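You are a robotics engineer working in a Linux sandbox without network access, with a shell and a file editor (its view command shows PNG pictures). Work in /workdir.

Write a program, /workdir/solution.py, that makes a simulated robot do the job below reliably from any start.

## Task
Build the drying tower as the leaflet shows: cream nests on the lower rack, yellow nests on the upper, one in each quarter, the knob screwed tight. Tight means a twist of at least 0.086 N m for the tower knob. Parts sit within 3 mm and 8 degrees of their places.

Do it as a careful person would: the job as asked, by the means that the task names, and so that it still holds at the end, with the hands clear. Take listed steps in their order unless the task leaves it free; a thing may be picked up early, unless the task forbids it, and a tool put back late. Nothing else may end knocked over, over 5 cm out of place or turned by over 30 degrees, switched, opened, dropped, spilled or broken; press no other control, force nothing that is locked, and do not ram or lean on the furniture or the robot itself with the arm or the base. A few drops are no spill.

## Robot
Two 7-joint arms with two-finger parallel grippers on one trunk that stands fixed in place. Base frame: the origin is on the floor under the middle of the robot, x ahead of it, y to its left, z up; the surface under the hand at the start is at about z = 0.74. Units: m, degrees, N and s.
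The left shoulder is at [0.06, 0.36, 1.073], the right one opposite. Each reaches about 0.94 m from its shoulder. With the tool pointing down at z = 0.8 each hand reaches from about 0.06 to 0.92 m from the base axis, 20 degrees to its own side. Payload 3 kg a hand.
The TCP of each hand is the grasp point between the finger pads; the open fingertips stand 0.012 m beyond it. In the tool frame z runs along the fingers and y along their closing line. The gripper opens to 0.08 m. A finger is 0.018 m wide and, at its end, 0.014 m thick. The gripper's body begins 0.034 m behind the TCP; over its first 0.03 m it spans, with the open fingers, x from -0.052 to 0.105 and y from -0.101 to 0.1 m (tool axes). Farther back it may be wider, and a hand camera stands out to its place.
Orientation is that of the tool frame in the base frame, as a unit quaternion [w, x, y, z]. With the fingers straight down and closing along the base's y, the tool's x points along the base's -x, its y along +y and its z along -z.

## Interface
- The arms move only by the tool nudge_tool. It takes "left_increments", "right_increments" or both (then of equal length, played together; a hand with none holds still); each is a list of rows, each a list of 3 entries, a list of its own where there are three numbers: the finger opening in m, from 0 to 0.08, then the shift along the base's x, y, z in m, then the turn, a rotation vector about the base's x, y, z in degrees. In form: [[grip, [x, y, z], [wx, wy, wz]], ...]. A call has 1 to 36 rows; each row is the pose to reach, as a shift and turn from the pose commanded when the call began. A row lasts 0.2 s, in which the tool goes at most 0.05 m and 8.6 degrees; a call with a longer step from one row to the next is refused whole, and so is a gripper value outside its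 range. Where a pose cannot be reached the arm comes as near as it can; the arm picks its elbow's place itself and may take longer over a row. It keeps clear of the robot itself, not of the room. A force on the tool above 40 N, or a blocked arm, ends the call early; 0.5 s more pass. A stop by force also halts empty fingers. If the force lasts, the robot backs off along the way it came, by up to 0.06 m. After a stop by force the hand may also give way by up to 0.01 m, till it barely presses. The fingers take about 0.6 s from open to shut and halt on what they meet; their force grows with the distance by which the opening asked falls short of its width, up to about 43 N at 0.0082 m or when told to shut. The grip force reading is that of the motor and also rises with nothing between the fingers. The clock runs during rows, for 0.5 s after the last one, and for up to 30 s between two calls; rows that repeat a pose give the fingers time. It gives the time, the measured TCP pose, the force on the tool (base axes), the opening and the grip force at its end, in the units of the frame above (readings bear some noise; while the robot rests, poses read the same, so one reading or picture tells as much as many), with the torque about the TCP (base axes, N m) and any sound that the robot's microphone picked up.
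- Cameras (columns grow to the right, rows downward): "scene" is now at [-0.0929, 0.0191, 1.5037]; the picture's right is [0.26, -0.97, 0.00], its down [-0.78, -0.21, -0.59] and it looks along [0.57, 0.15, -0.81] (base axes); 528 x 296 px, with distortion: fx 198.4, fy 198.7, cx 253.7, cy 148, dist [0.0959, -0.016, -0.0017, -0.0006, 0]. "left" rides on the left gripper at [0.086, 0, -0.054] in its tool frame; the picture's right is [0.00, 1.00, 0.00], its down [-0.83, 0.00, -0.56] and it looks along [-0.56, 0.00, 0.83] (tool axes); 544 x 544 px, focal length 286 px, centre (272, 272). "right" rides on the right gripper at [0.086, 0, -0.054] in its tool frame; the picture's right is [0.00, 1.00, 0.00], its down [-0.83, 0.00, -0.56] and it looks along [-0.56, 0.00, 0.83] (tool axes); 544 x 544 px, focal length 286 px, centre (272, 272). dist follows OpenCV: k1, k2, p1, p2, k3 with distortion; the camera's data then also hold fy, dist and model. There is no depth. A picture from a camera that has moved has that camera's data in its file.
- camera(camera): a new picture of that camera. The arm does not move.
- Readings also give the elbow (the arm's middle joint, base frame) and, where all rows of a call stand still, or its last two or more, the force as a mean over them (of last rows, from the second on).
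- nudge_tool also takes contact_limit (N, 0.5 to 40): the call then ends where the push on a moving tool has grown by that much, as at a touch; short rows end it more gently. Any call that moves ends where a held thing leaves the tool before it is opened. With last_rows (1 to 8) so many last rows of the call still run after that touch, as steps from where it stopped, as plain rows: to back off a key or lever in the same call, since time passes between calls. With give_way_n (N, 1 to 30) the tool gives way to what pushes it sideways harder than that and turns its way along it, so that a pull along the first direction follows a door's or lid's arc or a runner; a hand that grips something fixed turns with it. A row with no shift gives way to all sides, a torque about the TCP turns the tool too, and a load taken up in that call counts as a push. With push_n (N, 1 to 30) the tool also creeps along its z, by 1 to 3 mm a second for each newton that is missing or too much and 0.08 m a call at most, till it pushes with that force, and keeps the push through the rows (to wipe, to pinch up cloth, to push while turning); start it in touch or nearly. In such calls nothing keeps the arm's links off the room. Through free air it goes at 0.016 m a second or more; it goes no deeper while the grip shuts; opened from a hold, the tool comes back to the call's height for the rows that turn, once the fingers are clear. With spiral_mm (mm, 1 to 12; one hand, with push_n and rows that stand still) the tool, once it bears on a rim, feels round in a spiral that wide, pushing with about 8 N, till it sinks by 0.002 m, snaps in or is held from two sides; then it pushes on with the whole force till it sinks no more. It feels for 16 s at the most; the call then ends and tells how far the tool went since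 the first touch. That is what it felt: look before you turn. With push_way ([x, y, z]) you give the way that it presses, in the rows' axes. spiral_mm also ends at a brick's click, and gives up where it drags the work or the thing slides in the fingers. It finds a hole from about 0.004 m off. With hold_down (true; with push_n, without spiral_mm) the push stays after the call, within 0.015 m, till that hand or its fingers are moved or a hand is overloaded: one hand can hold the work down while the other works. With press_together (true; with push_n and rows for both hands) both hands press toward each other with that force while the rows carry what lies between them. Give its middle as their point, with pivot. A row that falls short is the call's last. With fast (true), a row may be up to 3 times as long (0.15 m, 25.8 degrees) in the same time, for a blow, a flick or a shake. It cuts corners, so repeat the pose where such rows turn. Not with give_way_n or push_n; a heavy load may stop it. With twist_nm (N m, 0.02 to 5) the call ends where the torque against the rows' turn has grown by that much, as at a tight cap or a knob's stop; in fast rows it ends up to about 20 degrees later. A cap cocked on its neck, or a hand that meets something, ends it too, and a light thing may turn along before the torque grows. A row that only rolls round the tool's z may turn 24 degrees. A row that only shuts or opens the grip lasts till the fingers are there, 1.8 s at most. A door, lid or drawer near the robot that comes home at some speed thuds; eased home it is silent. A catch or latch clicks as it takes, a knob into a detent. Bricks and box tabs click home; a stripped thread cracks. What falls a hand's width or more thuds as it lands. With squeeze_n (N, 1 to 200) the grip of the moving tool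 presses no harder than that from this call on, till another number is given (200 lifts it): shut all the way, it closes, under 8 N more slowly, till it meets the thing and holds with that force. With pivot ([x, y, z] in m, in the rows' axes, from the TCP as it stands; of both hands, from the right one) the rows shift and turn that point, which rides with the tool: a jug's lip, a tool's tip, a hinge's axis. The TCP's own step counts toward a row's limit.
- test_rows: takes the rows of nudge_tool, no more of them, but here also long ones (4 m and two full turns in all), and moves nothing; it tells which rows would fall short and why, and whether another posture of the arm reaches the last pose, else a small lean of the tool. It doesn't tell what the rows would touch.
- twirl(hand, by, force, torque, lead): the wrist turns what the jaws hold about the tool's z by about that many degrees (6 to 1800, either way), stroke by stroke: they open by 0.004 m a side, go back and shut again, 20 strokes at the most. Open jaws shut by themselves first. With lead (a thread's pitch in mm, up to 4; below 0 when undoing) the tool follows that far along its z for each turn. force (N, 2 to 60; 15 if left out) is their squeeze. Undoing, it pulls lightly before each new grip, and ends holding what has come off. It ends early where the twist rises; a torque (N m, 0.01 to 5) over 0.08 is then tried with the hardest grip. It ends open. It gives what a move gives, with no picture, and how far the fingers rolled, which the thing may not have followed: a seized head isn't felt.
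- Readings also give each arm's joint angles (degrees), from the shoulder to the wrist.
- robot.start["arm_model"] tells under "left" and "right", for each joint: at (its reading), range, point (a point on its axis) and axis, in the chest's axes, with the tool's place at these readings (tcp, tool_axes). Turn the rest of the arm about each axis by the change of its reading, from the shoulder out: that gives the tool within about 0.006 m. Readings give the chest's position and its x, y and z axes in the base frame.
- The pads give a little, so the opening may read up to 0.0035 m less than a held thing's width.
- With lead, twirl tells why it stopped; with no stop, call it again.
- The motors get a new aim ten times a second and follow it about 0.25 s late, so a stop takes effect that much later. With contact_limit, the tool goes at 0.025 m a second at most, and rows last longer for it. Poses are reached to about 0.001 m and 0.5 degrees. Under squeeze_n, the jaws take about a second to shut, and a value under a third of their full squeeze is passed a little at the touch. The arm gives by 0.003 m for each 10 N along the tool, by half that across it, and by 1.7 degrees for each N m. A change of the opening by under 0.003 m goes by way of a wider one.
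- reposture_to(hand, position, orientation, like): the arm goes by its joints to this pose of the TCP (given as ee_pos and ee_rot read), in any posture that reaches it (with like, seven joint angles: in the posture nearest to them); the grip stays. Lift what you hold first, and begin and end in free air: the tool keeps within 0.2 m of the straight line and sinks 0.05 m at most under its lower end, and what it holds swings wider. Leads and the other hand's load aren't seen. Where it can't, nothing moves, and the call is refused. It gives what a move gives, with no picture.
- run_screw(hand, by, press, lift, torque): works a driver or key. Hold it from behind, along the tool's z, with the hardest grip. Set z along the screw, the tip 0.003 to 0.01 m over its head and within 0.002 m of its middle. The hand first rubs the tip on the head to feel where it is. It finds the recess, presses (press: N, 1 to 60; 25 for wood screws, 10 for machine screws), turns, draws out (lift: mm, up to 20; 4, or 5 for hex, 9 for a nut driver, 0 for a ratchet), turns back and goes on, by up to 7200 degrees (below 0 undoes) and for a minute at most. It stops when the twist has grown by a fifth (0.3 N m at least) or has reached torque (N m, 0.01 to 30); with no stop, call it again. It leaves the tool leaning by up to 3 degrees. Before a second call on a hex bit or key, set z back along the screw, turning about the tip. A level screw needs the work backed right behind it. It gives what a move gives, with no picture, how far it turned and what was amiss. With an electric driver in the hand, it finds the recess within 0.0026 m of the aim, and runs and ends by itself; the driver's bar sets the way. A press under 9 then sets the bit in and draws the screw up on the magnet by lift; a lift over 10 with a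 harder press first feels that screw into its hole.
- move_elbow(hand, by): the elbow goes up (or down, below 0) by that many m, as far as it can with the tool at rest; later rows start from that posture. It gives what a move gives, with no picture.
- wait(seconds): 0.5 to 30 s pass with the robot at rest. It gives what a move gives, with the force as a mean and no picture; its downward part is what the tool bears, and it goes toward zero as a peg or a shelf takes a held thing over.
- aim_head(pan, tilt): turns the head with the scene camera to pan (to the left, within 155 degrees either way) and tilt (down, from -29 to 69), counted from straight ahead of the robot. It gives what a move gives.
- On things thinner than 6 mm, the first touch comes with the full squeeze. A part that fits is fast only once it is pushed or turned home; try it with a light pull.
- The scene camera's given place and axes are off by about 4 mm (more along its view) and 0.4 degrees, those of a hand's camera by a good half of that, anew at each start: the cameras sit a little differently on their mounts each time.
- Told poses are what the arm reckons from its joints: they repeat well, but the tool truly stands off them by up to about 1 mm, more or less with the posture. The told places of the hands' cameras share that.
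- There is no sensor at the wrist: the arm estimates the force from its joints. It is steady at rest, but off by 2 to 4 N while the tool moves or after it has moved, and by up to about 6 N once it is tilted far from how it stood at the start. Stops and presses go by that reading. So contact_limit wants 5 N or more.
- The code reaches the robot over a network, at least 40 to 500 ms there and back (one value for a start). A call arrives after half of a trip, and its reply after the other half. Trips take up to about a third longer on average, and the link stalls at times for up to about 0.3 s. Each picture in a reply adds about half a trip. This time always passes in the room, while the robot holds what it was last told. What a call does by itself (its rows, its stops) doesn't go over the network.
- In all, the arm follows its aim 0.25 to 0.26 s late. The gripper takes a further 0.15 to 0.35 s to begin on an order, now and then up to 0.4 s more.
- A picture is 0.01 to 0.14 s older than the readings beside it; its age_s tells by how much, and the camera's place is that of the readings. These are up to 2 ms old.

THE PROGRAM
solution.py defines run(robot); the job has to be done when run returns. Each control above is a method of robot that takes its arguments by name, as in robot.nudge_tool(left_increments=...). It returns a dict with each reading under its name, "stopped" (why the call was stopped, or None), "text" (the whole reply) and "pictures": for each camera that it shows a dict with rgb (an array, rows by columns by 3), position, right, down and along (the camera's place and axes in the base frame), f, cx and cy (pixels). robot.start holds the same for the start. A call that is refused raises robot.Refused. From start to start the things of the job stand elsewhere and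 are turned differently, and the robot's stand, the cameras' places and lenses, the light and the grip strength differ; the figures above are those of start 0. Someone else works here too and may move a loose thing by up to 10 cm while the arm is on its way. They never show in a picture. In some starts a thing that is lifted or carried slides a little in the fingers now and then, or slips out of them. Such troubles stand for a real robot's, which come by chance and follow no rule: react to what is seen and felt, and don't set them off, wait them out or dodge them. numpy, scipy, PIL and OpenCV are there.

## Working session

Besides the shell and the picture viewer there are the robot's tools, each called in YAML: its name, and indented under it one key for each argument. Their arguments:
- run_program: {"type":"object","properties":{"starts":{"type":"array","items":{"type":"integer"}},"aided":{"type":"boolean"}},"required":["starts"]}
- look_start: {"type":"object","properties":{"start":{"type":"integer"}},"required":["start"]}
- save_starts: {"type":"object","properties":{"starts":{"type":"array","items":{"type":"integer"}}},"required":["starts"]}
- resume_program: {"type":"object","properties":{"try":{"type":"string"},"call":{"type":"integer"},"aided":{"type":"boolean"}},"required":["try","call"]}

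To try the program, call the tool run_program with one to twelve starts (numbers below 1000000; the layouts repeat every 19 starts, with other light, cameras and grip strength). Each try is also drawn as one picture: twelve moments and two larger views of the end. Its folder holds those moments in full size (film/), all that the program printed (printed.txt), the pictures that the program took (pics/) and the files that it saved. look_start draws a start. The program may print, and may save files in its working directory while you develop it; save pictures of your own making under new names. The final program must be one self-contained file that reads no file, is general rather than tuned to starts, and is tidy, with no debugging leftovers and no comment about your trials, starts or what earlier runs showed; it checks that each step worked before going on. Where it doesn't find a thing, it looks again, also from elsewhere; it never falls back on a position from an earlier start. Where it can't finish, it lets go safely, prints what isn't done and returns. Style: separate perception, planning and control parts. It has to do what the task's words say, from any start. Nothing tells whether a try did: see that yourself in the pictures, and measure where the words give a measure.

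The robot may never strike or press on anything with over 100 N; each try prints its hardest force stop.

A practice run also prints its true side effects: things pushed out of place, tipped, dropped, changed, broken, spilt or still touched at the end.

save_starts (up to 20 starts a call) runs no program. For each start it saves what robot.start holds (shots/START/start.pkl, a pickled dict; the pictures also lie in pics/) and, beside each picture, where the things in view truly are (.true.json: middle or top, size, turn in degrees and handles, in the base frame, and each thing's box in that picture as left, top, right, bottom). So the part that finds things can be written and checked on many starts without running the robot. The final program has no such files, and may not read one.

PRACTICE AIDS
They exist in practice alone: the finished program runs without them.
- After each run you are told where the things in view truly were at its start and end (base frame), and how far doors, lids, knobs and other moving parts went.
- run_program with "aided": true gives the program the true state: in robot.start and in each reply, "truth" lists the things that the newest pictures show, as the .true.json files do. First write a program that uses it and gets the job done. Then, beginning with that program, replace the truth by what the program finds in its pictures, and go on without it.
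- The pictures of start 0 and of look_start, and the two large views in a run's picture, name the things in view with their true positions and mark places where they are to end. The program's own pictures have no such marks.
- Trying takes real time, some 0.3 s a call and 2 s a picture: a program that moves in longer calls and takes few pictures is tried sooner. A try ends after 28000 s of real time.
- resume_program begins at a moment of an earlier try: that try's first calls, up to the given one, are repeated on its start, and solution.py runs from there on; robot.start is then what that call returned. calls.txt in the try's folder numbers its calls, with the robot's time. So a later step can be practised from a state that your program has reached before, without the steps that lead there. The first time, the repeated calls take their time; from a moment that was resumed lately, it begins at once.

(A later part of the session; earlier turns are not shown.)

```bash
cd /workdir && cat src/2_planning.py src/3_control.py
```

```text
# ======================================================================================
# Planning
#
# A pose of a hand is [x, y, z, yaw, lean] of its TCP; most functions take arrays of them.
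# At yaw 0 the camera is on the robot's side. The hand leans about its closing line, toward
# its camera where lean is over 0.
# ======================================================================================

SIDE = {'left': 1, 'right': -1}
FINGERS_DOWN = Rotation.from_quat([0, 1, 0, 0])
WIDE_OPEN = 0.08
HIGH = TABLE + 0.32           # a hand at this height passes over all that stands on the table
HOVER = 0.05                  # a hand looks from this far over the place where it will grip or let go
LEAST_GAP, GOOD_GAP = 0.003, 0.015
NEST_GRIP_IN_RACK = 0.020     # keeps the fingertips over the spokes and the camera's stalk over the rod
NEST_OPENING_IN_RACK = 0.060


class World:
    """What is known: the tower so far, the loose parts and the free space."""

    def __init__(self):
        self.tower, self.loose, self.room = [], [], None

    @property
    def rod(self):
        return Part(ROD, self.tower[0].pos)

    @property
    def parts(self):
        return self.loose + self.tower + ([self.rod] if self.tower else [])

    @property
    def deck(self):
        """The top rack, or the foot before there is one."""
        return [part for part in self.tower if part.kind in (FOOT, RACK)][-1]

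    @property
    def deck_nests(self):
        return [part for part in self.tower if part.kind in NESTS and part.pos[2] > self.deck.pos[2]]

    @property
    def deck_colour(self):
        return (None, CREAM, YELLOW)[sum(part.kind is RACK for part in self.tower)]

    @property
    def stack_top(self):
        return max(part.pos[2] + part.kind.height for part in self.tower if part.kind not in NESTS)

    @property
    def missing(self):
        """The kinds of part that the tower still lacks, in the leaflet's order."""
        kinds = list(LEAFLET_ORDER)
        for part in self.tower:
            kinds.remove(part.kind)
        return kinds

    @property
    def next_kind(self):
        return next(iter(self.missing), None)

    def on_rod(self, part):
        return apart(part.pos, self.rod.pos) < 0.015 and part.kind is not FOOT

    def on_deck(self, part):
        return apart(part.pos, self.rod.pos) < RACK_INSIDE and part.pos[2] > self.deck.pos[2]

    def move_tower(self, deck):
        """Takes over a new measurement of the deck for the whole tower and what lies on it."""
        old = replace(self.deck)
        swing = turn(wrap(deck.yaw - old.yaw, 90))
        for part in self.tower + [part for part in self.loose if self.on_deck(part)]:
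            part.pos = at_height(deck.xy, old.pos[2]) + swing.apply(part.pos - old.pos)
        self.deck.rot = swing * old.rot

    def imagine(self, tower=None, loose=None):
        other = World()
        other.room = self.room
        other.tower = self.tower if tower is None else tower
        other.loose = self.loose if loose is None else loose
        return other


# ---- What an arm can reach ----

def shoulder(hand):
    return np.array([0.06, 0.36 * SIDE[hand], 1.073])


def make_poses(pos, yaws, lean=0.0):
    poses = np.zeros((len(yaws), 5))
    poses[:, :3], poses[:, 3], poses[:, 4] = pos, yaws, lean
    return poses


def raised(poses, by):
    return poses + np.array([0, 0, by, 0, 0])


def orientation(poses):
    return Rotation.from_euler('ZY', poses[..., 3:] * [1, -1], degrees=True) * FINGERS_DOWN


def bearing(hand, poses):
    return yaw_of((poses[..., :2] - shoulder(hand)[:2]).T)


def wrist_turn(hand, poses):
    """How far the last joint is from the middle of its range."""
    return poses[..., 3] - bearing(hand, poses) + 45 * SIDE[hand]


def unwound(hand, poses):
    """The same poses, with the yaw that the wrist can take."""
    poses, twist = np.array(poses, float), wrist_turn(hand, poses)
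    poses[..., 3] += wrap(twist) - twist
    return poses


def stretch(hand, poses):
    """The distance from the shoulder to the wrist."""
    along = orientation(poses).apply(UP)
    arm = poses[..., :3] - 0.207 * along - shoulder(hand)
    return np.hypot((arm * along).sum(-1), np.linalg.norm(np.cross(arm, along), axis=-1) - 0.088)


def reaches(hand, poses):
    length = stretch(hand, poses)
    return ((length > 0.24) & (length < 0.705) & (np.abs(wrist_turn(hand, poses)) < 154) &
            (SIDE[hand] * poses[..., 1] > -0.2))


def parking(hand):
    return np.array([0.38, 0.44 * SIDE[hand], HIGH, 0, 0])


# ---- How near a hand comes to things ----

def plate(xs, ys, z):
    xs, ys = (np.linspace(low, high, int((high - low) / 0.012) + 2) for low, high in (xs, ys))
    return [(x, y, z) for x in xs for y in ys]


def circle(radius, z):
    angles = np.linspace(0, 2 * np.pi, int(radius * 420) + 4, endpoint=False)
    return [(radius * np.cos(a), radius * np.sin(a), z) for a in angles]


HAND_BODY = np.array(
    plate((-0.021, 0.021), (-0.101, 0.101), -0.034) + plate((-0.052, -0.028), (-0.016, 0.016), -0.043) +
    plate((0.070, 0.105), (-0.023, 0.023), -0.036) + plate((0.030, 0.062), (-0.016, 0.016), -0.068) +
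    [(x, y, -0.07) for x in (-0.032, 0.032) for y in np.linspace(-0.1, 0.1, 11)] +
    circle(0.05, -0.11) + circle(0.06, -0.19))
FINGER = np.array([(x, y, z) for x in (-0.009, 0.009)
                   for y, z in ((0, 0.012), (0.015, 0.012), (0.016, -0.008), (0.028, -0.021))])


def hand_points(opening, load=None):
    """Points on the underside of the hand and of its load, in the tool's frame."""
    finger = FINGER + [0, opening / 2, 0]
    points = [HAND_BODY, finger, finger * [1, -1, 1]]
    if load is not None:
        rings = [point for radius in np.arange(load.kind.radius, 0, -0.018) for point in circle(radius, 0)]
        points.append(load.rot.apply(rings) + load.pos)
    return np.concatenate(points)


def overlap(a, b):
    """Whether two sightings must be of the same thing."""
    if (a.kind is RACK) != (b.kind is RACK):
        small, rack = (b, a) if a.kind is RACK else (a, b)
        return small.pos[2] < rack.pos[2] + 0.002 and abs(a.pos[2] - b.pos[2]) < 0.003 and apart(a.pos, b.pos) < 0.07
    return abs(a.pos[2] - b.pos[2]) < 0.012 and apart(a.pos, b.pos) < a.kind.radius + b.kind.radius - 0.015


def solids(part):
    """A part as upright tubes: inner radius, outer radius and the height of the top."""
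    if part.kind is RACK:
        tubes = [(RACK_INSIDE, RACK.radius, RACK.height), (0, HUB_RADIUS, RACK.height), (0, RACK.radius, RACK_FLOOR)]
    else:
        tubes = [(0, part.kind.radius, part.kind.height)]
    return [(inner or -1, outer, part.pos[2] + top) for inner, outer, top in tubes]


def clearance(world, poses, points, ignore=()):
    """For each pose, the least gap between these points of the hand and anything else."""
    placed = points @ orientation(poses).as_matrix().transpose(0, 2, 1) + poses[:, None, :3]
    gaps = world.room.gap(placed).min(1)
    for part in world.parts:
        near = apart(poses, part.pos) < part.kind.radius + 0.2
        if near.any() and part not in ignore and part.kind not in ignore:
            out, z = apart(placed[near], part.pos), placed[near, :, 2]
            for inner, outer, top in solids(part):
                gap = np.maximum(np.maximum(out - outer, inner - out), z - top).min(1)
                gaps[near] = np.minimum(gaps[near], gap)
    return gaps


@dataclass
class Option:
    cost: float
    hand: str
    pose: np.ndarray
    gap: float


def best(options):
    return min((option for option in options if option), key=lambda option: option.cost, default=None)


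def best_pose(world, hand, poses, points, ignore=(), lift=HOVER, yaw_now=None):
    """The roomiest and least strained of these poses, or None if none will do."""
    poses = unwound(hand, poses)
    poses = poses[reaches(hand, poses) & reaches(hand, raised(poses, lift))]
    if not len(poses):
        return None
    gaps = clearance(world, poses, points, ignore)
    swing = wrist_turn(hand, poses) if yaw_now is None else poses[:, 3] - yaw_now
    costs = (100 * np.maximum(GOOD_GAP - gaps, 0) + 15 * np.maximum(0.035 - gaps, 0) + np.abs(poses[:, 4]) / 40 +
             20 * np.maximum(stretch(hand, poses) - 0.675, 0) + np.abs(swing) / 900)
    return best(Option(cost, hand, pose, gap) for cost, pose, gap in zip(costs, poses, gaps) if gap >= LEAST_GAP)


# ---- Where to grip, and where things go ----

ALL_YAWS = np.arange(0, 360, 10)


def in_rack(part):
    return part.kind in NESTS and part.pos[2] > TABLE + RACK_FLOOR / 2


def opening_for(part):
    return NEST_OPENING_IN_RACK if in_rack(part) else part.kind.opening


def grip_point(part, lean=0.0):
    height = NEST_GRIP_IN_RACK if in_rack(part) else part.kind.grip_z
    return part.pos + UP * (height + 0.008 * abs(np.sin(np.radians(lean))))


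def grip_yaws(part):
    """A rack is taken by its hub with the fingers between the spokes, the others any way round."""
    return part.yaw + np.arange(45, 360, 90) if part.kind is RACK else ALL_YAWS


def grasp(world, part, hand, leans=(0, 12, -12, -24, -35)):
    points = hand_points(opening_for(part))
    ignore = [part, ROD] if world.on_rod(part) or part.kind is FOOT else [part]
    choice = None
    for lean in leans:
        if choice is None or choice.cost > abs(lean) / 40 + 0.3:
            poses = make_poses(grip_point(part, lean), grip_yaws(part), lean)
            choice = best([choice, best_pose(world, hand, poses, points, ignore)])
    return choice


def seat(world, kind, yaw):
    """Where the next part belongs. For a nest, yaw tells the quarter."""
    deck = world.deck
    if kind in NESTS:
        diagonal = yaw + wrap(deck.yaw + 45 - yaw, 90)
        return Part(kind, at_height(deck.xy + NEST_CIRCLE * heading(diagonal), deck.pos[2] + RACK_FLOOR))
    return Part(kind, at_height(deck.xy, world.stack_top), turn(deck.yaw if deck.kind is RACK else 0))


def lowest_grip(target):
    """The lowest place for the TCP with a part on the rod, whose tip must not meet the hand."""
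    point = grip_point(target)
    return point if target.kind in NESTS else at_height(point, max(point[2], ROD_TIP - 0.029))


def placing(world, kind, hand, yaw_now=None):
    """The best pose for this hand to put the next part on the tower."""
    if kind in NESTS:       # with the camera toward the rod, which is taller than the hand's other side
        yaws = [yaw for yaw in world.deck.yaw + np.arange(45, 360, 90)
                if all(apart(seat(world, kind, yaw).pos, other.pos) > 2 * kind.radius + 0.002
                       for other in world.deck_nests + [part for part in world.loose if in_rack(part)])]
    else:
        yaws = grip_yaws(seat(world, kind, 0))
    targets = [seat(world, kind, yaw) for yaw in yaws]
    if not targets:
        return None
    poses = make_poses([lowest_grip(target) for target in targets], yaws)
    ignore = [] if kind in NESTS else [ROD, *world.tower]
    return best_pose(world, hand, poses, hand_points(opening_for(targets[0])), ignore, yaw_now=yaw_now)


def next_grasp(world):
    """Which loose part goes on next, and how it is taken."""
    kind, choices = world.next_kind, []
    for part, hand in product([part for part in world.loose if part.kind is kind], SIDE):
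        rest = world.imagine(loose=[other for other in world.loose if other is not part])
        upright = placing(rest, kind, hand) and grasp(world, part, hand, leans=(0,))
        option = upright or grasp(world, part, hand)
        if option:
            cost = option.cost + (0 if upright else 1.5) - (9 if world.on_deck(part) else 0)
            choices.append((cost + apart(part.pos, world.deck.pos), part, option))
    return min(choices, key=lambda choice: choice[0])[1:] if choices else (None, None)


def nest_viewpoint(world, nest, hand, yaw_now):
    """A pose over a nest on the tower, turned so that the rod does not hide it."""
    yaws = yaw_of(nest.xy - world.deck.xy) + np.array([-40, 40])
    poses = make_poses(at_height(nest.pos, max(nest.pos[2] + 0.07, ROD_TIP - 0.012)), yaws)
    return best_pose(world, hand, poses, hand_points(NEST_OPENING_IN_RACK), lift=0, yaw_now=yaw_now)


# ---- Where the tower is built, and what has to make way ----

def off_track(points, start, end):
    run = end[:2] - start[:2]
    along = np.clip((points[..., :2] - start[:2]) @ run / (run @ run + 1e-9), 0, 1)
    return apart(points, start[:2] + along[..., None] * run)


def crowds(part, foot, site):
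    """Whether a part lies in the foot's way to a site, or under the racks there."""
    return (off_track(part.pos, foot.pos, site) < FOOT.radius + part.kind.radius + 0.008 or
            apart(part.pos, site) < RACK.radius + part.kind.radius + 0.007)


def choose_site(world):
    """A place for the tower with room for the hands and in reach of both; if it can be, where the foot is."""
    foot, room = world.tower[0], world.room

    def suits(xy, spare):
        point = np.concatenate([xy, np.full_like(xy[..., :1], TABLE + 0.06)], -1)
        reach = np.maximum(*(apart(xy, shoulder(hand)) for hand in SIDE))
        return ((reach < 0.735 - spare) & (np.abs(xy[..., 1]) < 0.14) & (room.gap(point) > 0.135 + spare) &
                (room.bare[room.cell(point)] > FOOT.radius + spare))

    if suits(foot.xy, 0):
        return foot.xy
    cells = room.grid[::2, ::2, :2].reshape(-1, 2)
    sites = cells[suits(cells, 0.012)]

    def effort(site):
        return 8 * apart(site, foot.pos) + sum(
            crowds(part, foot, site) * (3 if part.kind is RACK else 1) for part in world.loose)

    return min(sites, key=effort, default=foot.xy)


def with_next_rack(world, site):
    """The world as it will be with the tower at this site and one more rack on it."""
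    tower = [replace(part, pos=part.pos + at_height(site - world.deck.xy, 0)) for part in world.tower]
    return world.imagine(tower=tower + [Part(RACK, at_height(site, world.stack_top))])


def in_the_way(world, site):
    """Loose parts that hinder the next rack, or that could not be taken once it is on."""
    future = with_next_rack(world, site)

    def hemmed_in(part):
        options = (grasp(future, part, hand) for hand in SIDE)
        return apart(part.pos, site) < 0.22 and not any(option and option.gap > 0.007 for option in options)

    last_rack = sum(part.kind is RACK for part in world.loose) == 1
    return [part for part in world.loose if part.pos[2] < TABLE + 0.01 and not (last_rack and part.kind is RACK)
            and (crowds(part, world.tower[0], site) or hemmed_in(part))]


def poses_holding(load, pos, yaws):
    """Poses that stand a load, given in the tool's frame, upright at pos."""
    up = load.rot.apply(UP)
    poses = make_poses(pos, yaws, np.degrees(np.arctan2(-up[0], -up[2])))
    poses[:, :3] -= orientation(poses).apply(load.pos)
    return poses


def resting_place(world, hand, load, near, site, takers):
    """A pose to set a load down on the table, where one of the takers will get it with an upright hand."""
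    kind, room = load.kind, world.room
    cells = room.grid[::3, ::3].reshape(-1, 3)
    fits = ((room.bare[room.cell(cells)] > kind.radius + 0.015) &
            (off_track(cells, world.tower[0].pos, site) > FOOT.radius + kind.radius + 0.02) &
            (apart(cells, site) > max(0.165, RACK.radius + kind.radius + 0.02)) &
            (np.min([apart(cells, shoulder(taker)) for taker in takers], axis=0) < 0.74) &
            (apart(cells, shoulder(hand)) < 0.76))
    for other in world.loose:
        fits &= apart(cells, other.pos) > other.kind.radius + kind.radius + 0.025
    future = with_next_rack(world, site) if world.next_kind is RACK else world
    options = []
    for spot in sorted(cells[fits], key=lambda cell: apart(cell, near))[:400:2]:
        down = best_pose(world, hand, poses_holding(load, spot, ALL_YAWS), hand_points(kind.opening))
        up = down and best(grasp(future, Part(kind, spot), taker, leans=(0,)) for taker in takers)
        if up:
            options.append(replace(down, cost=down.cost + up.cost + 2 * apart(spot, near)))
            if len(options) == 12:
                break
    return best(options)


def calibration_pose(room, hand):
    """A low place over much bare table, where the hand can turn all round."""
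    world = World()
    world.room = room
    cells = room.grid[::6, ::6].reshape(-1, 3)
    bare = cv2.blur((room.bare > 0).astype(np.float32), (61, 61))[room.cell(cells)]
    cells = cells[np.argsort(0.3 * np.abs(apart(cells, shoulder(hand)) - 0.52) - bare)]
    for height, cell in product((0.17, 0.25), cells[:150]):
        poses = make_poses(cell + UP * height, np.arange(0, 360, 30))
        if 0.35 < stretch(hand, poses[0]) < 0.6 and SIDE[hand] * cell[1] > -0.1:
            if clearance(world, poses, hand_points(WIDE_OPEN)).min() > 0.03:
                return poses[0]
    return np.array([0.5, 0.15 * SIDE[hand], HIGH, 0, 0])


# ---- Ways from pose to pose ----

def in_steps(waypoints, length, angle):
    """Poses along straight legs from the first waypoint on, as a list for each leg."""
    legs = []
    for start, end in zip(waypoints, waypoints[1:]):
        change = end - start
        count = int(np.ceil(max(np.linalg.norm(change[:3]) / length, np.linalg.norm(change[3:]) / angle, 0.01)))
        legs.append(start + np.outer(np.arange(1, count + 1) / count, change))
    return legs


def route(world, hand, start, end, points):
    """Waypoints for the lowest clear way: up, across (drawn back if need be) and down."""
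    wanted = min(GOOD_GAP, clearance(world, np.array([start, end]), points).min() - 0.002)
    floor, fallback = max(start[2], end[2]), (-np.inf, [end])
    heights = [floor] + [z for z in TABLE + np.array([0.11, 0.14, 0.17, 0.20, 0.32]) if z > floor + 0.005]
    ways = sorted(product(heights, (0, 0.07, 0.14), (0, 0.07, 0.14)), key=lambda way: 2 * way[0] + way[1] + way[2])
    for z, back_start, back_end in ways:
        first, last = raised(start, z - start[2]), raised(end, z - end[2])
        corners = [start, first, first - [back_start, 0, 0, 0, 0], last - [back_end, 0, 0, 0, 0], last, end]
        corners = [b for a, b in zip(corners, corners[1:]) if np.abs(b - a).max() > 1e-4] or [end]
        poses = np.concatenate(in_steps([start] + corners, 0.015, 7))
        length = stretch(hand, poses)
        if length.max() < max(0.708, length[0] + 0.002) and length.min() > 0.23:
            gap = clearance(world, poses, points).min()
            if gap >= wanted:
                return corners
            fallback = max(fallback, (gap, corners), key=lambda option: option[0])
    return fallback[1]


# ======================================================================================
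# Control
# ======================================================================================

class Trouble(Exception):
    """A step did not go as planned: the robot has to let go, look round and plan anew."""


class Arm:
    """One arm with its gripper and camera."""

    def __init__(self, robot, hand):
        self.robot, self.hand = robot, hand
        self.reply = robot.start
        self.lens = Lens()
        self.opening = WIDE_OPEN      # as commanded
        self.load = None              # the part that it holds, in the tool's frame

    def reading(self, name):
        return np.array(self.reply[f'{self.hand}_{name}'], float)

    @property
    def width(self):
        return float(self.reading('grip_width'))

    @property
    def rotation(self):
        return Rotation.from_quat(np.roll(self.reading('ee_rot'), -1))

    @property
    def pose(self):
        pos, axes = self.reading('ee_pos'), self.rotation.as_matrix()
        about = bearing(self.hand, pos) + SIDE[self.hand] * self.reading('joint angles')[6]
        yaw = about + wrap(yaw_of(axes[:, 1]) - 90 - about)
        return np.r_[pos, yaw, np.degrees(np.arctan2(axes[:2, 2] @ heading(yaw), -axes[2, 2]))]

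    @property
    def points(self):
        return hand_points(self.width, self.load)

    def to_tool(self, part):
        back = self.rotation.inv()
        return Part(part.kind, back.apply(part.pos - self.pose[:3]), back * part.rot)

    def from_tool(self, part):
        return Part(part.kind, self.rotation.apply(part.pos) + self.pose[:3], self.rotation * part.rot)

    def send(self, shifts, turns, **options):
        """Plays rows. Returns whether they ran to their end."""
        rows = [[self.opening, shift.tolist(), spin.tolist()] for shift, spin in zip(shifts, turns)]
        self.reply = self.robot.nudge_tool(**{f'{self.hand}_increments': rows}, **options)
        return not self.reply['stopped']

    def pause(self, rows, **options):
        self.send(np.zeros((rows, 3)), np.zeros((rows, 3)), **options)

    def play(self, poses, **options):
        for first in range(0, len(poses), 20):
            batch = poses[first:first + 20]
            turns = (orientation(batch) * self.rotation.inv()).as_rotvec(degrees=True)
            ended = self.send(batch[:, :3] - self.pose[:3], turns, **options)
            if self.load is not None:
                self.check_hold(wait=not ended)
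            if not ended:
                return False
        return True

    def move(self, waypoints, step=0.04):
        """Goes through free air, coming to rest at each waypoint."""
        legs = in_steps([self.pose] + list(waypoints), step, 7.5)
        if not self.play(np.concatenate([np.vstack([leg, leg[-1], leg[-1]]) for leg in legs])):
            raise Trouble(f'the {self.hand} hand was stopped: {self.reply["stopped"]}')
        if np.linalg.norm(self.pose[:3] - waypoints[-1][:3]) > 0.008:
            raise Trouble(f'the {self.hand} hand fell short of its goal')

    def feel_to(self, pose, force=6):
        """Goes slowly to a pose. Returns False if it touched something on the way."""
        return self.play(in_steps([self.pose, pose], 0.005, 2)[0], contact_limit=force)

    def line_up(self, pose):
        """Goes to a pose nearby, as exactly as the arm can."""
        for _ in range(3):
            self.move([pose], step=0.015)
            if apart(self.pose, pose) < 0.0005:
                break

    def rise(self, by):
        self.move([raised(self.pose, by)], step=0.015)

    def shut(self, kind):
        """Grips, and checks by the fingers' distance that the part is between them."""
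        self.opening = 0.0
        self.pause(1, squeeze_n=kind.squeeze)
        self.pause(2)
        if abs(self.width - kind.width) > 0.004:
            width = self.width
            self.open(kind.opening)
            raise Trouble(f'the fingers shut to {width * 1000:.0f} mm, not on the {kind.name}')

    def open(self, opening):
        self.opening, self.load = opening, None
        self.pause(1)
        self.pause(1)

    def check_hold(self, wait):
        if wait:
            self.pause(3)
        if self.width < self.load.kind.width - 0.006:
            name, self.load = self.load.kind.name, None
            raise Trouble(f'the {name} slipped out of the fingers')

    def twirl(self, by, twist):
        """Screws in strokes and ends open. Returns whether the twist was reached."""
        self.load = None
        self.reply = self.robot.twirl(hand=self.hand, by=by, force=15, torque=twist, lead=THREAD_PITCH_MM)
        self.opening = min(max(self.width, KNOB.opening), WIDE_OPEN)
        return 'rose to the torque' in (self.reply['stopped'] or '')

    def look(self):
        picture = self.robot.camera(camera=self.hand)['pictures'][self.hand]
        return View(picture, self.lens, self.pose[:3], self.width)
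```

```bash
cd /workdir && cat src/4_job.py; cat dev/mk.sh dev/wrap.py dev/replay.py
```

```text
# ======================================================================================
# The job
# ======================================================================================

NEST_TOLERANCE = 0.002
MAX_TROUBLES, MAX_STEPS = 4, 70


class Builder:
    def __init__(self, robot):
        self.arms = {hand: Arm(robot, hand) for hand in SIDE}
        self.world = World()
        self.taken_from = None        # where the part in the hand was picked up
        self.first_fit = None         # how it showed in the hand then

    # ---- Getting about ----

    def park(self, arm):
        goal = parking(arm.hand)
        if np.abs(arm.pose - goal)[:3].max() > 0.01:
            if arm.pose[2] < HIGH - 0.02 and self.world.room is not None:
                self.travel(arm, goal)
            else:
                arm.move([raised(arm.pose, HIGH - arm.pose[2]), goal])

    def travel(self, arm, pose):
        arm.move(route(self.world, arm.hand, arm.pose, unwound(arm.hand, pose), arm.points))

    def take_turn(self, hand):
        """Gives the table to one arm."""
        for arm in self.arms.values():
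            if arm.hand != hand:
                self.park(arm)
        return self.arms[hand]

    # ---- Looking round ----

    def overview(self, stations):
        """Pictures from high up; a station is x, y toward the hand's own side, and yaw."""
        views = []
        for hand, side in SIDE.items():
            arm = self.take_turn(hand)
            self.park(arm)
            arm.open(WIDE_OPEN)
            for x, y, yaw in stations:
                arm.move([unwound(hand, np.array([x, 0.08 + side * y, HIGH + 0.02, side * yaw, 0]))])
                views.append(arm.look())
        return views

    def calibrate(self):
        """Learns how each camera sits on its hand. Returns the pictures taken for it."""
        views = self.overview([(0.38, 0.22, 0), (0.66, 0.22, 0)])
        for arm in self.arms.values():
            arm.lens.paint = measure_paint([view for view in views if view.lens is arm.lens])
        self.world.room = Room(views, [])
        for hand in reversed(SIDE):
            arm = self.take_turn(hand)
            pose, close = calibration_pose(self.world.room, hand), []
            for twist in np.array([130, 45, -45, -130]) * SIDE[hand]:
                pose[3] += twist - wrist_turn(hand, pose)
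                self.travel(arm, pose)
                close.append(arm.look())
            if calibrate(close + [view for view in views if view.lens is arm.lens]) > 0.5:
                print(f'The {hand} camera could not be checked against the table.')
            views += close
        return views

    def find_tower(self, views):
        world = self.world
        kind, base = (world.deck.kind, world.deck.pos[2]) if world.tower else (FOOT, TABLE)
        sightings = [sighting for view in views for sighting in detect(kind, view, base)
                     if kind is FOOT or apart(sighting.part.pos, world.deck.pos) < 0.12]
        if sightings:
            deck = max(sightings, key=quality).part
            world.tower = world.tower or [deck]
            world.move_tower(deck)
        return bool(sightings)

    def take_stock(self, views):
        """Finds the tower and the loose parts. Returns whether all are there."""
        world = self.world
        if not self.find_tower(views):
            return False
        world.tower = [part for part in world.tower if part not in world.deck_nests]
        world.loose = []

        def admit(parts):
            for part in parts:
                wanted = world.missing.count(part.kind) > sum(other.kind is part.kind for other in world.loose)
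                if wanted and not any(overlap(part, other) for other in world.loose + world.tower):
                    world.loose.append(part)

        kinds = [kind for kind in KINDS if kind in world.missing]
        for kind in kinds:
            admit(find_on_table(kind, views, world.tower + [world.rod]))
        for rack in [part for part in [world.deck] + world.loose if part.kind is RACK]:
            for kind in (kind for kind in kinds if kind is not RACK):
                admit(find_in_rack(kind, rack, views, [world.rod]))
        for kind in kinds:
            if kind not in NESTS and world.missing.count(kind) > sum(part.kind is kind for part in world.loose):
                admit(filter(None, [find_on_rod(kind, world.rod, world.stack_top, views)]))
        world.room = Room(views, world.parts)
        print('stock', [(part.kind.name[:3], *part.pos.round(3).tolist()) for part in world.loose])
        return len(world.loose) == len(world.missing)

    def survey(self, views=None):
        views = views or self.overview([(0.38, 0.22, 0), (0.66, 0.22, 0)])
        for stations in ([(0.52, 0.10, 0), (0.55, 0.30, -80), (0.62, 0.2, -160)],
                         [(0.45, 0.34, 0), (0.55, 0.05, 70), (0.72, 0.1, 0)], None):
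            if self.take_stock(views) or not stations:
                break
            views = views + self.overview(stations)
        if not self.world.tower:
            raise Trouble('the foot is not to be seen')
        for part in list(self.world.loose):
            if self.world.on_deck(part) and part.kind is self.world.deck_colour:
                self.inspect_nest(part)

    def locate_tower(self, view, covers=()):
        world = self.world
        sighting = fit(world.deck, view, [world.rod, *covers])
        if not sighting.good:
            raise Trouble('the tower is not where it was')
        world.move_tower(sighting.part)

    def check_load(self, arm, view):
        """Follows a part that has slid or swung between the fingers."""
        kind, axes = arm.load.kind, arm.rotation.as_matrix().T
        moves = np.zeros((3, 6))
        moves[0, :3], moves[1, :3], moves[2, 3:] = -0.004 * UP, 0.001 * axes[0], 0.02 * axes[1]
        sighting = fit(arm.from_tool(arm.load), view, [self.world.rod], moves[:1] if kind in NESTS else moves)
        if sighting.match < 0.5:
            raise Trouble(f'the {kind.name} is not in the hand as it was')
        shown = arm.to_tool(sighting.part)
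        if self.first_fit is not None:
            slide, swing = shown.pos - self.first_fit.pos, shown.rot * self.first_fit.rot.inv()
            print(f'   in hand {kind.name} {(slide * 1000).round(1)} {np.degrees(swing.magnitude()):.1f} m{sighting.match:.2f}')
            if np.linalg.norm(slide) < 0.0015 and swing.magnitude() < 0.05:
                return
            arm.load = Part(kind, arm.load.pos + slide, swing * arm.load.rot)
        self.first_fit = shown

    # ---- Picking up and setting down ----

    def reach_for(self, part, option):
        """Brings the open fingers round a part, correcting its place on the way."""
        world, arm, kind = self.world, self.take_turn(option.hand), part.kind
        pose = option.pose.copy()
        arm.opening = opening_for(part)
        self.travel(arm, raised(pose, HOVER))
        view = arm.look()
        covers = [] if kind is FOOT else [world.rod]
        sighting = fit(part, view, covers)
        if not sighting.good or apart(sighting.part.pos, part.pos) > 0.014:
            raise Trouble(f'the {kind.name} is not where it was')
        pose[:2], pose[3] = sighting.part.xy, pose[3] + wrap(sighting.part.yaw - part.yaw)
        part.pos, part.rot = sighting.part.pos, sighting.part.rot
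        if world.room.strangers(view, world.parts, part.xy, kind.radius + 0.04):
            raise Trouble(f'something new lies by the {kind.name}')
        arm.move([raised(pose, 0.035)], step=0.015)
        if not arm.feel_to(pose):
            raise Trouble(f'the hand touched something on its way to the {kind.name}')
        sighting = fit(part, arm.look(), covers)
        if sighting.match < 0.5 or apart(sighting.part.pos, part.pos) > 0.005:
            raise Trouble(f'the {kind.name} has moved')
        return arm

    def pick(self, part, option, lift=HOVER):
        arm = self.reach_for(part, option)
        arm.shut(part.kind)
        arm.load = arm.to_tool(part)
        arm.load.pos[1] = 0
        self.taken_from, self.first_fit = part.pos, None
        if part.kind is not FOOT:
            self.world.loose.remove(part)
            self.check_load(arm, arm.look())
        arm.rise(max(lift, ROD_TIP + 0.02 - part.pos[2]) if self.world.on_rod(part) else lift)
        return arm

    def set_down(self, arm, site, takers):
        """Puts the held part on a free place on the table."""
        world, kind = self.world, arm.load.kind
        option = resting_place(world, arm.hand, arm.load, self.taken_from, site, takers)
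        spot = (option.pose[:3] + orientation(option.pose).apply(arm.load.pos) if option
                else at_height(self.taken_from, TABLE))
        yaw = option.pose[3] if option else arm.pose[3]
        self.travel(arm, raised(poses_holding(arm.load, spot, [yaw])[0], HOVER))
        self.check_load(arm, arm.look())
        pose = poses_holding(arm.load, spot, [yaw])[0]
        arm.feel_to(raised(pose, 0.0015 if kind in NESTS else -0.002), force=5)
        part = arm.from_tool(arm.load)
        if part.pos[2] > TABLE + 0.008:
            arm.rise(HOVER)
            raise Trouble(f'something is in the way of the {kind.name}')
        arm.open(kind.opening)
        arm.rise(HOVER)
        sighting = fit(Part(kind, spot, turn(part.yaw)), arm.look(), [world.rod])
        if not sighting.good:
            raise Trouble(f'the {kind.name} did not stay where it was set down')
        world.loose.append(sighting.part)

    def move_foot(self, site):
        world = self.world
        foot = world.tower[0]
        options = []
        for hand in SIDE:
            option = grasp(world, foot, hand, leans=(0,))
            if option and reaches(hand, np.r_[site, option.pose[2:]]):
                options.append(option)
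        if not options:
            raise Trouble('neither hand can move the foot')
        arm = self.pick(foot, best(options), lift=0.007)
        if not arm.feel_to(np.r_[arm.pose[:2] + site - foot.xy, arm.pose[2:]], force=9):
            print('The foot met something on its way.')
        arm.feel_to(raised(arm.pose, -0.006), force=8)
        foot.pos = at_height(arm.from_tool(arm.load).pos, TABLE)
        arm.open(FOOT.opening)
        arm.rise(HOVER)
        self.locate_tower(arm.look())

    # ---- Adding to the tower ----

    def bring_over(self, arm, yaw, height):
        """Carries the load to this height over its seat, and measures both again there."""
        kind = arm.load.kind
        self.travel(arm, poses_holding(arm.load, at_height(seat(self.world, kind, yaw).pos, height), [yaw])[0])
        view = arm.look()
        self.check_load(arm, view)
        if kind is not RACK:
            self.locate_tower(view, [arm.from_tool(arm.load)])
        return seat(self.world, kind, yaw)

    def lay_nest(self, arm, yaw):
        world, kind = self.world, arm.load.kind
        target = self.bring_over(arm, yaw, world.deck.pos[2] + HOVER)
        pose = poses_holding(arm.load, target.pos + UP * 0.001, [yaw_of(target.xy - world.deck.xy)])[0]
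        pose = unwound(arm.hand, pose)
        pose[2] = max(pose[2], grip_point(target)[2])
        arm.line_up(raised(pose, 0.02))
        arm.feel_to(pose, force=5)
        if arm.pose[2] > pose[2] + 0.004:
            arm.rise(HOVER)
            raise Trouble(f'something is in the way of the {kind.name}')
        arm.open(NEST_OPENING_IN_RACK)
        arm.rise(HOVER)
        world.loose.append(target)
        self.inspect_nest(target, arm.hand)

    def inspect_nest(self, nest, hand=None):
        """Measures a nest on the tower from near by, and counts it as done if it lies in its place."""
        world = self.world
        option = best(nest_viewpoint(world, nest, side, self.arms[side].pose[3]) for side in ([hand] if hand else SIDE))
        if option is None:
            raise Trouble(f'the {nest.kind.name} cannot be seen from near by')
        arm = self.take_turn(option.hand)
        self.travel(arm, option.pose)
        view = arm.look()
        self.locate_tower(view)
        sighting = fit(nest, view, [world.rod])
        if not sighting.good:
            raise Trouble(f'the {nest.kind.name} does not lie flat in its quarter')
        nest.pos = sighting.part.pos
        place = seat(world, nest.kind, yaw_of(nest.xy - world.deck.xy))
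        print(f'The {nest.kind.name} lies {apart(nest.pos, place.pos) * 1000:.1f} mm from its place.')
        if apart(nest.pos, place.pos) < NEST_TOLERANCE:
            world.loose.remove(nest)
            world.tower.append(nest)

    def meet_rod(self, arm, yaw, depth):
        """Lowers the load over the rod's tip, by up to depth. Returns how deep it went."""
        target = self.bring_over(arm, yaw, ROD_TIP + 0.02)
        pose = unwound(arm.hand, poses_holding(arm.load, at_height(target.pos, ROD_TIP), [yaw])[0])
        arm.line_up(raised(pose, 0.005))
        arm.feel_to(np.r_[pose[:2], max(pose[2] - depth, ROD_TIP - 0.029), pose[3:]], force=5)
        return ROD_TIP - arm.from_tool(arm.load).pos[2]

    def slide_on(self, arm, yaw):
        world, kind = self.world, arm.load.kind
        depth = self.meet_rod(arm, yaw, ROD_TIP - world.stack_top + 0.002)
        print(f'The {kind.name} went {depth * 1000:.1f} mm down the rod.')
        held = arm.from_tool(arm.load)
        if depth < 0.008 or (kind is RACK and depth > 0.03 and not rod_shows(held, arm.look())):
            arm.rise(max(depth, 0) + 0.02)
            raise Trouble(f'the {kind.name} missed the rod')
        arm.open(kind.opening)
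        arm.rise(ROD_TIP + 0.04 - arm.pose[2])
        target = replace(seat(world, kind, yaw), rot=turn(held.yaw))
        moves = np.vstack([level_moves(kind), [0, 0, 0.01, 0, 0, 0]]) if kind is RACK else np.eye(6)[[2]] / 100
        sighting = fit(target, arm.look(), [world.rod] if kind is RACK else [], moves)
        print(f'seated {sighting.part.pos - target.pos} {sighting.match}')
        if not sighting.good or abs(sighting.part.pos[2] - target.pos[2]) > 0.004:
            raise Trouble(f'the {kind.name} is not seated')
        world.tower.append(replace(target, rot=sighting.part.rot))

    def screw_on(self, arm, yaw):
        world = self.world
        depth = self.meet_rod(arm, yaw, 0.008)
        print(f'The knob went {depth * 1000:.1f} mm down the rod.')
        tight = any(arm.twirl(1080, TIGHT_TWIST) for _ in range(6))
        arm.open(KNOB.opening)
        arm.rise(HOVER)
        target = seat(world, KNOB, yaw)
        view = arm.look()
        self.locate_tower(view)
        sighting = fit(seat(world, KNOB, yaw), view, moves=np.eye(6)[[2]] / 100)
        print(f'seated {sighting.part.pos - target.pos} {sighting.match} {tight}')
        if not (tight and sighting.good and abs(sighting.part.pos[2] - target.pos[2]) < 0.003):
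            raise Trouble('the knob is not screwed home')
        world.tower.append(target)

    # ---- The order of things ----

    def make_room(self):
        """Does one thing that the next rack has to wait for. Returns False if there is none."""
        world = self.world
        site = choose_site(world) if len(world.tower) == 1 else world.deck.xy
        for part in in_the_way(world, site):
            option = best(grasp(world, part, hand) for hand in SIDE)
            if option:
                print(f'Moving a {part.kind.name} aside.')
                self.set_down(self.pick(part, option), site, list(SIDE))
                return True
        if apart(site, world.deck.pos) > 0:
            print('Moving the foot to where both hands can work on it.')
            self.move_foot(site)
            return True
        return False

    def step(self):
        world, kind = self.world, self.world.next_kind
        if kind is RACK and self.make_room():
            return
        part, option = next_grasp(world)
        if part is None:
            raise Trouble(f'no {kind.name} can be reached')
        ahead = placing(world, kind, option.hand) if kind is RACK else None
        if ahead:       # a rack in the hand hides the tower, so the hand looks at it first
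            arm = self.take_turn(option.hand)
            arm.opening = kind.opening
            self.travel(arm, raised(ahead.pose, ROD_TIP + 0.03 - ahead.pose[2]))
            self.locate_tower(arm.look())
        arm = self.pick(part, option)
        place = ahead or placing(world, kind, arm.hand, arm.pose[3])
        if place is None or option.pose[4] != 0:
            print(f'Bringing a {kind.name} nearer.')
            self.set_down(arm, world.deck.xy, [hand for hand in SIDE if placing(world, kind, hand)] or list(SIDE))
        elif kind in NESTS:
            self.lay_nest(arm, place.pose[3])
        elif kind is KNOB:
            self.screw_on(arm, place.pose[3])
        else:
            self.slide_on(arm, place.pose[3])

    def let_go(self):
        """Sets down what a hand still holds, and takes both hands out of the way."""
        for arm in sorted(self.arms.values(), key=lambda arm: arm.pose[2]):
            if arm.load is not None and arm.load.kind is not FOOT:
                self.set_down(arm, self.world.deck.xy, list(SIDE))
            if arm.opening == 0:
                arm.open(min(arm.width + 0.02, WIDE_OPEN))
            if arm.pose[2] < ROD_TIP + 0.03:
                arm.rise(ROD_TIP + 0.04 - arm.pose[2])
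            self.park(arm)

    def build(self):
        troubles, views = 0, self.calibrate()
        fresh = False
        for _ in range(MAX_STEPS):
            try:
                if not fresh:
                    if views is None:
                        self.let_go()
                    first, views = views, None
                    self.survey(first)
                    fresh = True
                if self.world.next_kind is None:
                    return
                self.step()
            except Trouble as trouble:
                print(f'Trouble: {trouble}.')
                troubles, fresh = troubles + 1, False
                if troubles > MAX_TROUBLES:
                    return


def run(robot):
    builder = Builder(robot)
    builder.build()
    builder.let_go()
    left = [kind.name for kind in builder.world.missing]
    print(f'Not done: {", ".join(left)}.' if left else 'The tower is built and its knob is tight.')
#!/bin/bash
cd /workdir; cat src/[0-4]_*.py > solution.py; [ "$1" = dev ] && cat dev/wrap.py $2 >> solution.py; python3 -c "import solution" && wc -l solution.py


# ---------------- development wrapper ----------------
import pickle as _pk, builtins as _b, time as _t, traceback as _tb
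_LOG = []; _STATE = {'t': 0, 'n': 0}
def print(*a):
    with open('log.txt', 'a') as f: _b.print('[%d %.0fs]' % (_STATE['n'], _STATE['t']), *a, file=f)
class _Rec:
    def __init__(s, robot): s._r = robot; s.start = robot.start; s.Refused = robot.Refused; s._keep('start', {}, robot.start)
    def _keep(s, name, kw, r):
        q = {k: v for k, v in r.items() if k != 'pictures'}
        q['pictures'] = {c: {k: v for k, v in p.items() if k != 'rgb'} for c, p in (r.get('pictures') or {}).items()}
        _LOG.append((name, kw, q)); _STATE['n'] = len(_LOG) - 1; _STATE['t'] = r.get('time_s', _STATE['t'])
        if r.get('stopped') and 'as much as was asked' not in r['stopped']: print('STOPPED', name, r['stopped'])
    def __getattr__(s, name):
        def call(**kw):
            r = getattr(s._r, name)(**kw); s._keep(name, kw, r); return r
        return call
_run = run
def run(robot):
    t0 = _t.process_time()
    try: _run(_Rec(robot))
    except Exception: print(_tb.format_exc())
    finally: _pk.dump(_LOG, open('calls.pkl', 'wb'))
    L = open('log.txt').read().splitlines()
    _b.print('troubles', sum('Trouble:' in l for l in L), '|', L[-1][:150], '| cpu %.0f' % (_t.process_time() - t0))
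"""Offline replay: R = Replay(folder); feeds recorded replies to the current source."""
import pickle,glob,json,cv2,numpy as np,sys,builtins
SRC=''.join(open(f).read() for f in sorted(glob.glob('/workdir/src/[0-4]_*.py')))
exec(compile(SRC,'solution_src','exec'))
class End(BaseException): pass
class Replay:
    class Refused(Exception): pass
    def __init__(s,folder,upto=10**9):
        s.folder=folder; s.L=pickle.load(open(folder+'/calls.pkl','rb')); s.i=0; s.upto=upto
        files=[f for f in sorted(glob.glob(folder+'/pics/*.png'),key=lambda f:int(f.split('/')[-1].split('_')[0])) if not f.split('/')[-1].startswith('000_')]
        cams=[i for i,c in enumerate(s.L) if c[0]=='camera']
        s.pic=dict(zip(cams,files)); s.start=s.L[0][2]
    def reply(s,i):
        r=dict(s.L[i][2])
        if i in s.pic:
            (c,p),=r['pictures'].items(); r['pictures']={c:dict(p,rgb=cv2.imread(s.pic[i])[...,::-1].copy())}
        return r
    def last_move(s,i):
        while 'time_s' not in s.L[i][2] or 'left_ee_pos' not in s.L[i][2]: i-=1
        return s.L[i][2]
    def view(s,i,lenses):
        r=s.reply(i); (c,p),=r['pictures'].items(); m=s.last_move(i)
        v=View(p,lenses[c],np.array(m[c+'_ee_pos']),m[c+'_grip_width']); v.truth=r.get('truth'); v.rgb=p['rgb']; v.hand=c; v.call=i; v.reading=m; return v
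    def lenses(s):
        try: return {h:Lens(*x) for h,x in pickle.load(open(s.folder+'/lens.pkl','rb')).items()}
        except FileNotFoundError: pass
        L={'left':Lens(),'right':Lens()}; V=[s.view(i,L) for i in sorted(s.pic)[:12]]
        for h in L: calibrate([v for v in V[4:]+V[:4] if v.hand==h])
        pickle.dump({h:(l.mount,l.paint) for h,l in L.items()},open(s.folder+'/lens.pkl','wb')); return L
    def __getattr__(s,name):
        def call(**kw):
            s.i+=1
            if s.i>=len(s.L) or s.i>s.upto or s.L[s.i][0]!=name: builtins.print('END at',s.i,name); raise End
            return s.reply(s.i)
        return call
def kind_of(n):
    for k,w in((CREAM,'cream st'),(YELLOW,'yellow st'),(SPACER,'bamboo spacer'),(KNOB,'tower knob'),(FOOT,'tower foot'),(RACK,'pink mesh')):
        if w in n: return k
def true_parts(truth):
    out=[]
    for t in truth or []:
        k=kind_of(t['name'])
        if k: c=np.array(t['centre']); out.append(Part(k,c-UP*(0.0555 if k is FOOT else k.height/2),turn(t['yaw'])))
    return out
def outline(im,part,view,col,sc=1):
    px=np.indices(view.clear.shape)[::-1].reshape(2,-1).T
    m=(off_colour(part,view,view.rays(px))<0).reshape(view.clear.shape).astype(np.uint8)
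    for c in cv2.findContours(m,cv2.RETR_LIST,cv2.CHAIN_APPROX_NONE)[0]: cv2.polylines(im,[(c*sc+sc//2).astype(np.int32)],True,col,1)
```

```bash
cd /workdir && ls runs dev shots | head -120; ls runs/010_start0 runs/010_start0/film; cat runs/010_start0/log.txt
```

```text
dev:
base.py
base2.py
cal0.py
cal007.pkl
cal0L.npy
cal1.py
carry.py
joints.py
mk.sh
mont.py
ov.py
replay.py
stats.py
t_nest.py
t_nest2.py
t_perc.py
t_plan.py
t_shade.py
t_shape.py
t_shape2.py
t_survey.py
trace.py
wrap.py

runs:
002_start0
003_start0
004_start0
005_start0
006_start0
007_start10
007_start15
007_start23
007_start27
007_start33
007_start5
008_start0
009_start0
009_start10
009_start5
010_start0
010_start1
010_start10
010_start14
010_start15
010_start8
011_start8

shots:
0
1
10
11
12
13
14
15
16
17
18
2
3
4
5
6
7
8
9
runs/010_start0:
calls.pkl
calls.txt
film
film.png
lens.pkl
log.txt
pics
printed.txt
solution.py

runs/010_start0/film:
00_0s.png
01_26s.png
02_57s.png
03_107s.png
04_144s.png
05_199s.png
06_251s.png
07_317s.png
08_395s.png
09_463s.png
10_575s.png
11_776s.png
[34 65s] stock [('rac', 0.64, 0.331, 0.74), ('rac', 0.406, 0.355, 0.74), ('cre', 0.722, 0.037, 0.74), ('cre', 0.438, 0.046, 0.74), ('cre', 0.369, -0.07, 0.74), ('cre', 0.559, -0.091, 0.74), ('yel', 0.637, -0.181, 0.74), ('yel', 0.796, -0.126, 0.74), ('yel', 0.472, -0.064, 0.74), ('yel', 0.372, -0.238, 0.74), ('spa', 0.485, 0.208, 0.74), ('kno', 0.333, 0.095, 0.74)]
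[34 65s] Moving a cream nest aside.
[45 116s] Trouble: the cream nest is not in the hand as it was.
[68 151s] stock [('rac', 0.406, 0.351, 0.74), ('rac', 0.641, 0.328, 0.74), ('cre', 0.706, -0.096, 0.74), ('cre', 0.437, 0.046, 0.74), ('cre', 0.369, -0.07, 0.74), ('cre', 0.559, -0.091, 0.74), ('yel', 0.637, -0.181, 0.74), ('yel', 0.471, -0.065, 0.74), ('yel', 0.795, -0.126, 0.74), ('yel', 0.371, -0.238, 0.74), ('spa', 0.482, 0.207, 0.74), ('kno', 0.335, 0.093, 0.74)]
[82 185s]    in hand rack [0.  0.  0.3] 0.1 m0.95
[85 191s] The rack went 49.6 mm down the rod.
[90 195s] seated [-4.36888954e-04  3.33062674e-05  1.80489313e-03] 0.9857978820800781
[103 221s]    in hand cream nest [ 0.  -0.  -0.9] 0.0 m0.93
[112 234s] The cream nest lies 1.5 mm from its place.
[124 251s]    in hand cream nest [-0.   0.  -0.3] 0.0 m0.91
[133 263s] The cream nest lies 1.1 mm from its place.
[142 285s] STOPPED nudge_tool stopped in row 1 (left hand): the held thing left the tool; the commanded pose is now the measured one
[147 290s]    in hand cream nest [ 0.   0.  -0.2] 0.0 m0.87
[155 301s] The cream nest lies 1.9 mm from its place.
[170 332s]    in hand cream nest [ 0.  -0.  -0.3] 0.0 m0.99
[178 343s] The cream nest lies 1.4 mm from its place.
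[191 366s]    in hand spacer [-4.   0.   2.1] 5.9 m0.99
[193 371s] The spacer went 64.6 mm down the rod.
[197 375s] seated [ 0.          0.         -0.00310478] 0.7649468779563904
[210 395s]    in hand rack [0.1 0.  0. ] 0.1 m0.98
[214 401s] The rack went 32.9 mm down the rod.
[219 405s] seated [-0.00036218  0.00080544  0.00020751] 0.9860495924949646
[232 428s]    in hand yellow nest [ 0.   0.  -0.3] 0.0 m0.88
[240 439s] The yellow nest lies 1.3 mm from its place.
[251 456s]    in hand yellow nest [0.  0.  0.4] 0.0 m0.93
[258 466s] The yellow nest lies 1.2 mm from its place.
[270 488s]    in hand yellow nest [ 0.  -0.  -0.6] 0.0 m0.84
[278 498s] The yellow nest lies 0.5 mm from its place.
[290 520s]    in hand yellow nest [-0.   0.  -0.1] 0.0 m0.90
[297 530s] The yellow nest lies 2.3 mm from its place.
[310 553s]    in hand yellow nest [ 0.  -0.   1.9] 0.0 m0.82
[317 562s] The yellow nest lies 1.0 mm from its place.
[331 590s]    in hand knob [-1.  -0.  -0.2] 1.1 m0.81
[333 593s] The knob went 7.1 mm down the rod.
[336 768s] STOPPED twirl the twist at the wrist rose to the torque asked for
[340 772s] seated [-0.00202562  0.00027657 -0.00071294] 0.9169897437095642 True
[341 776s] The tower is built and its knob is tight.
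```

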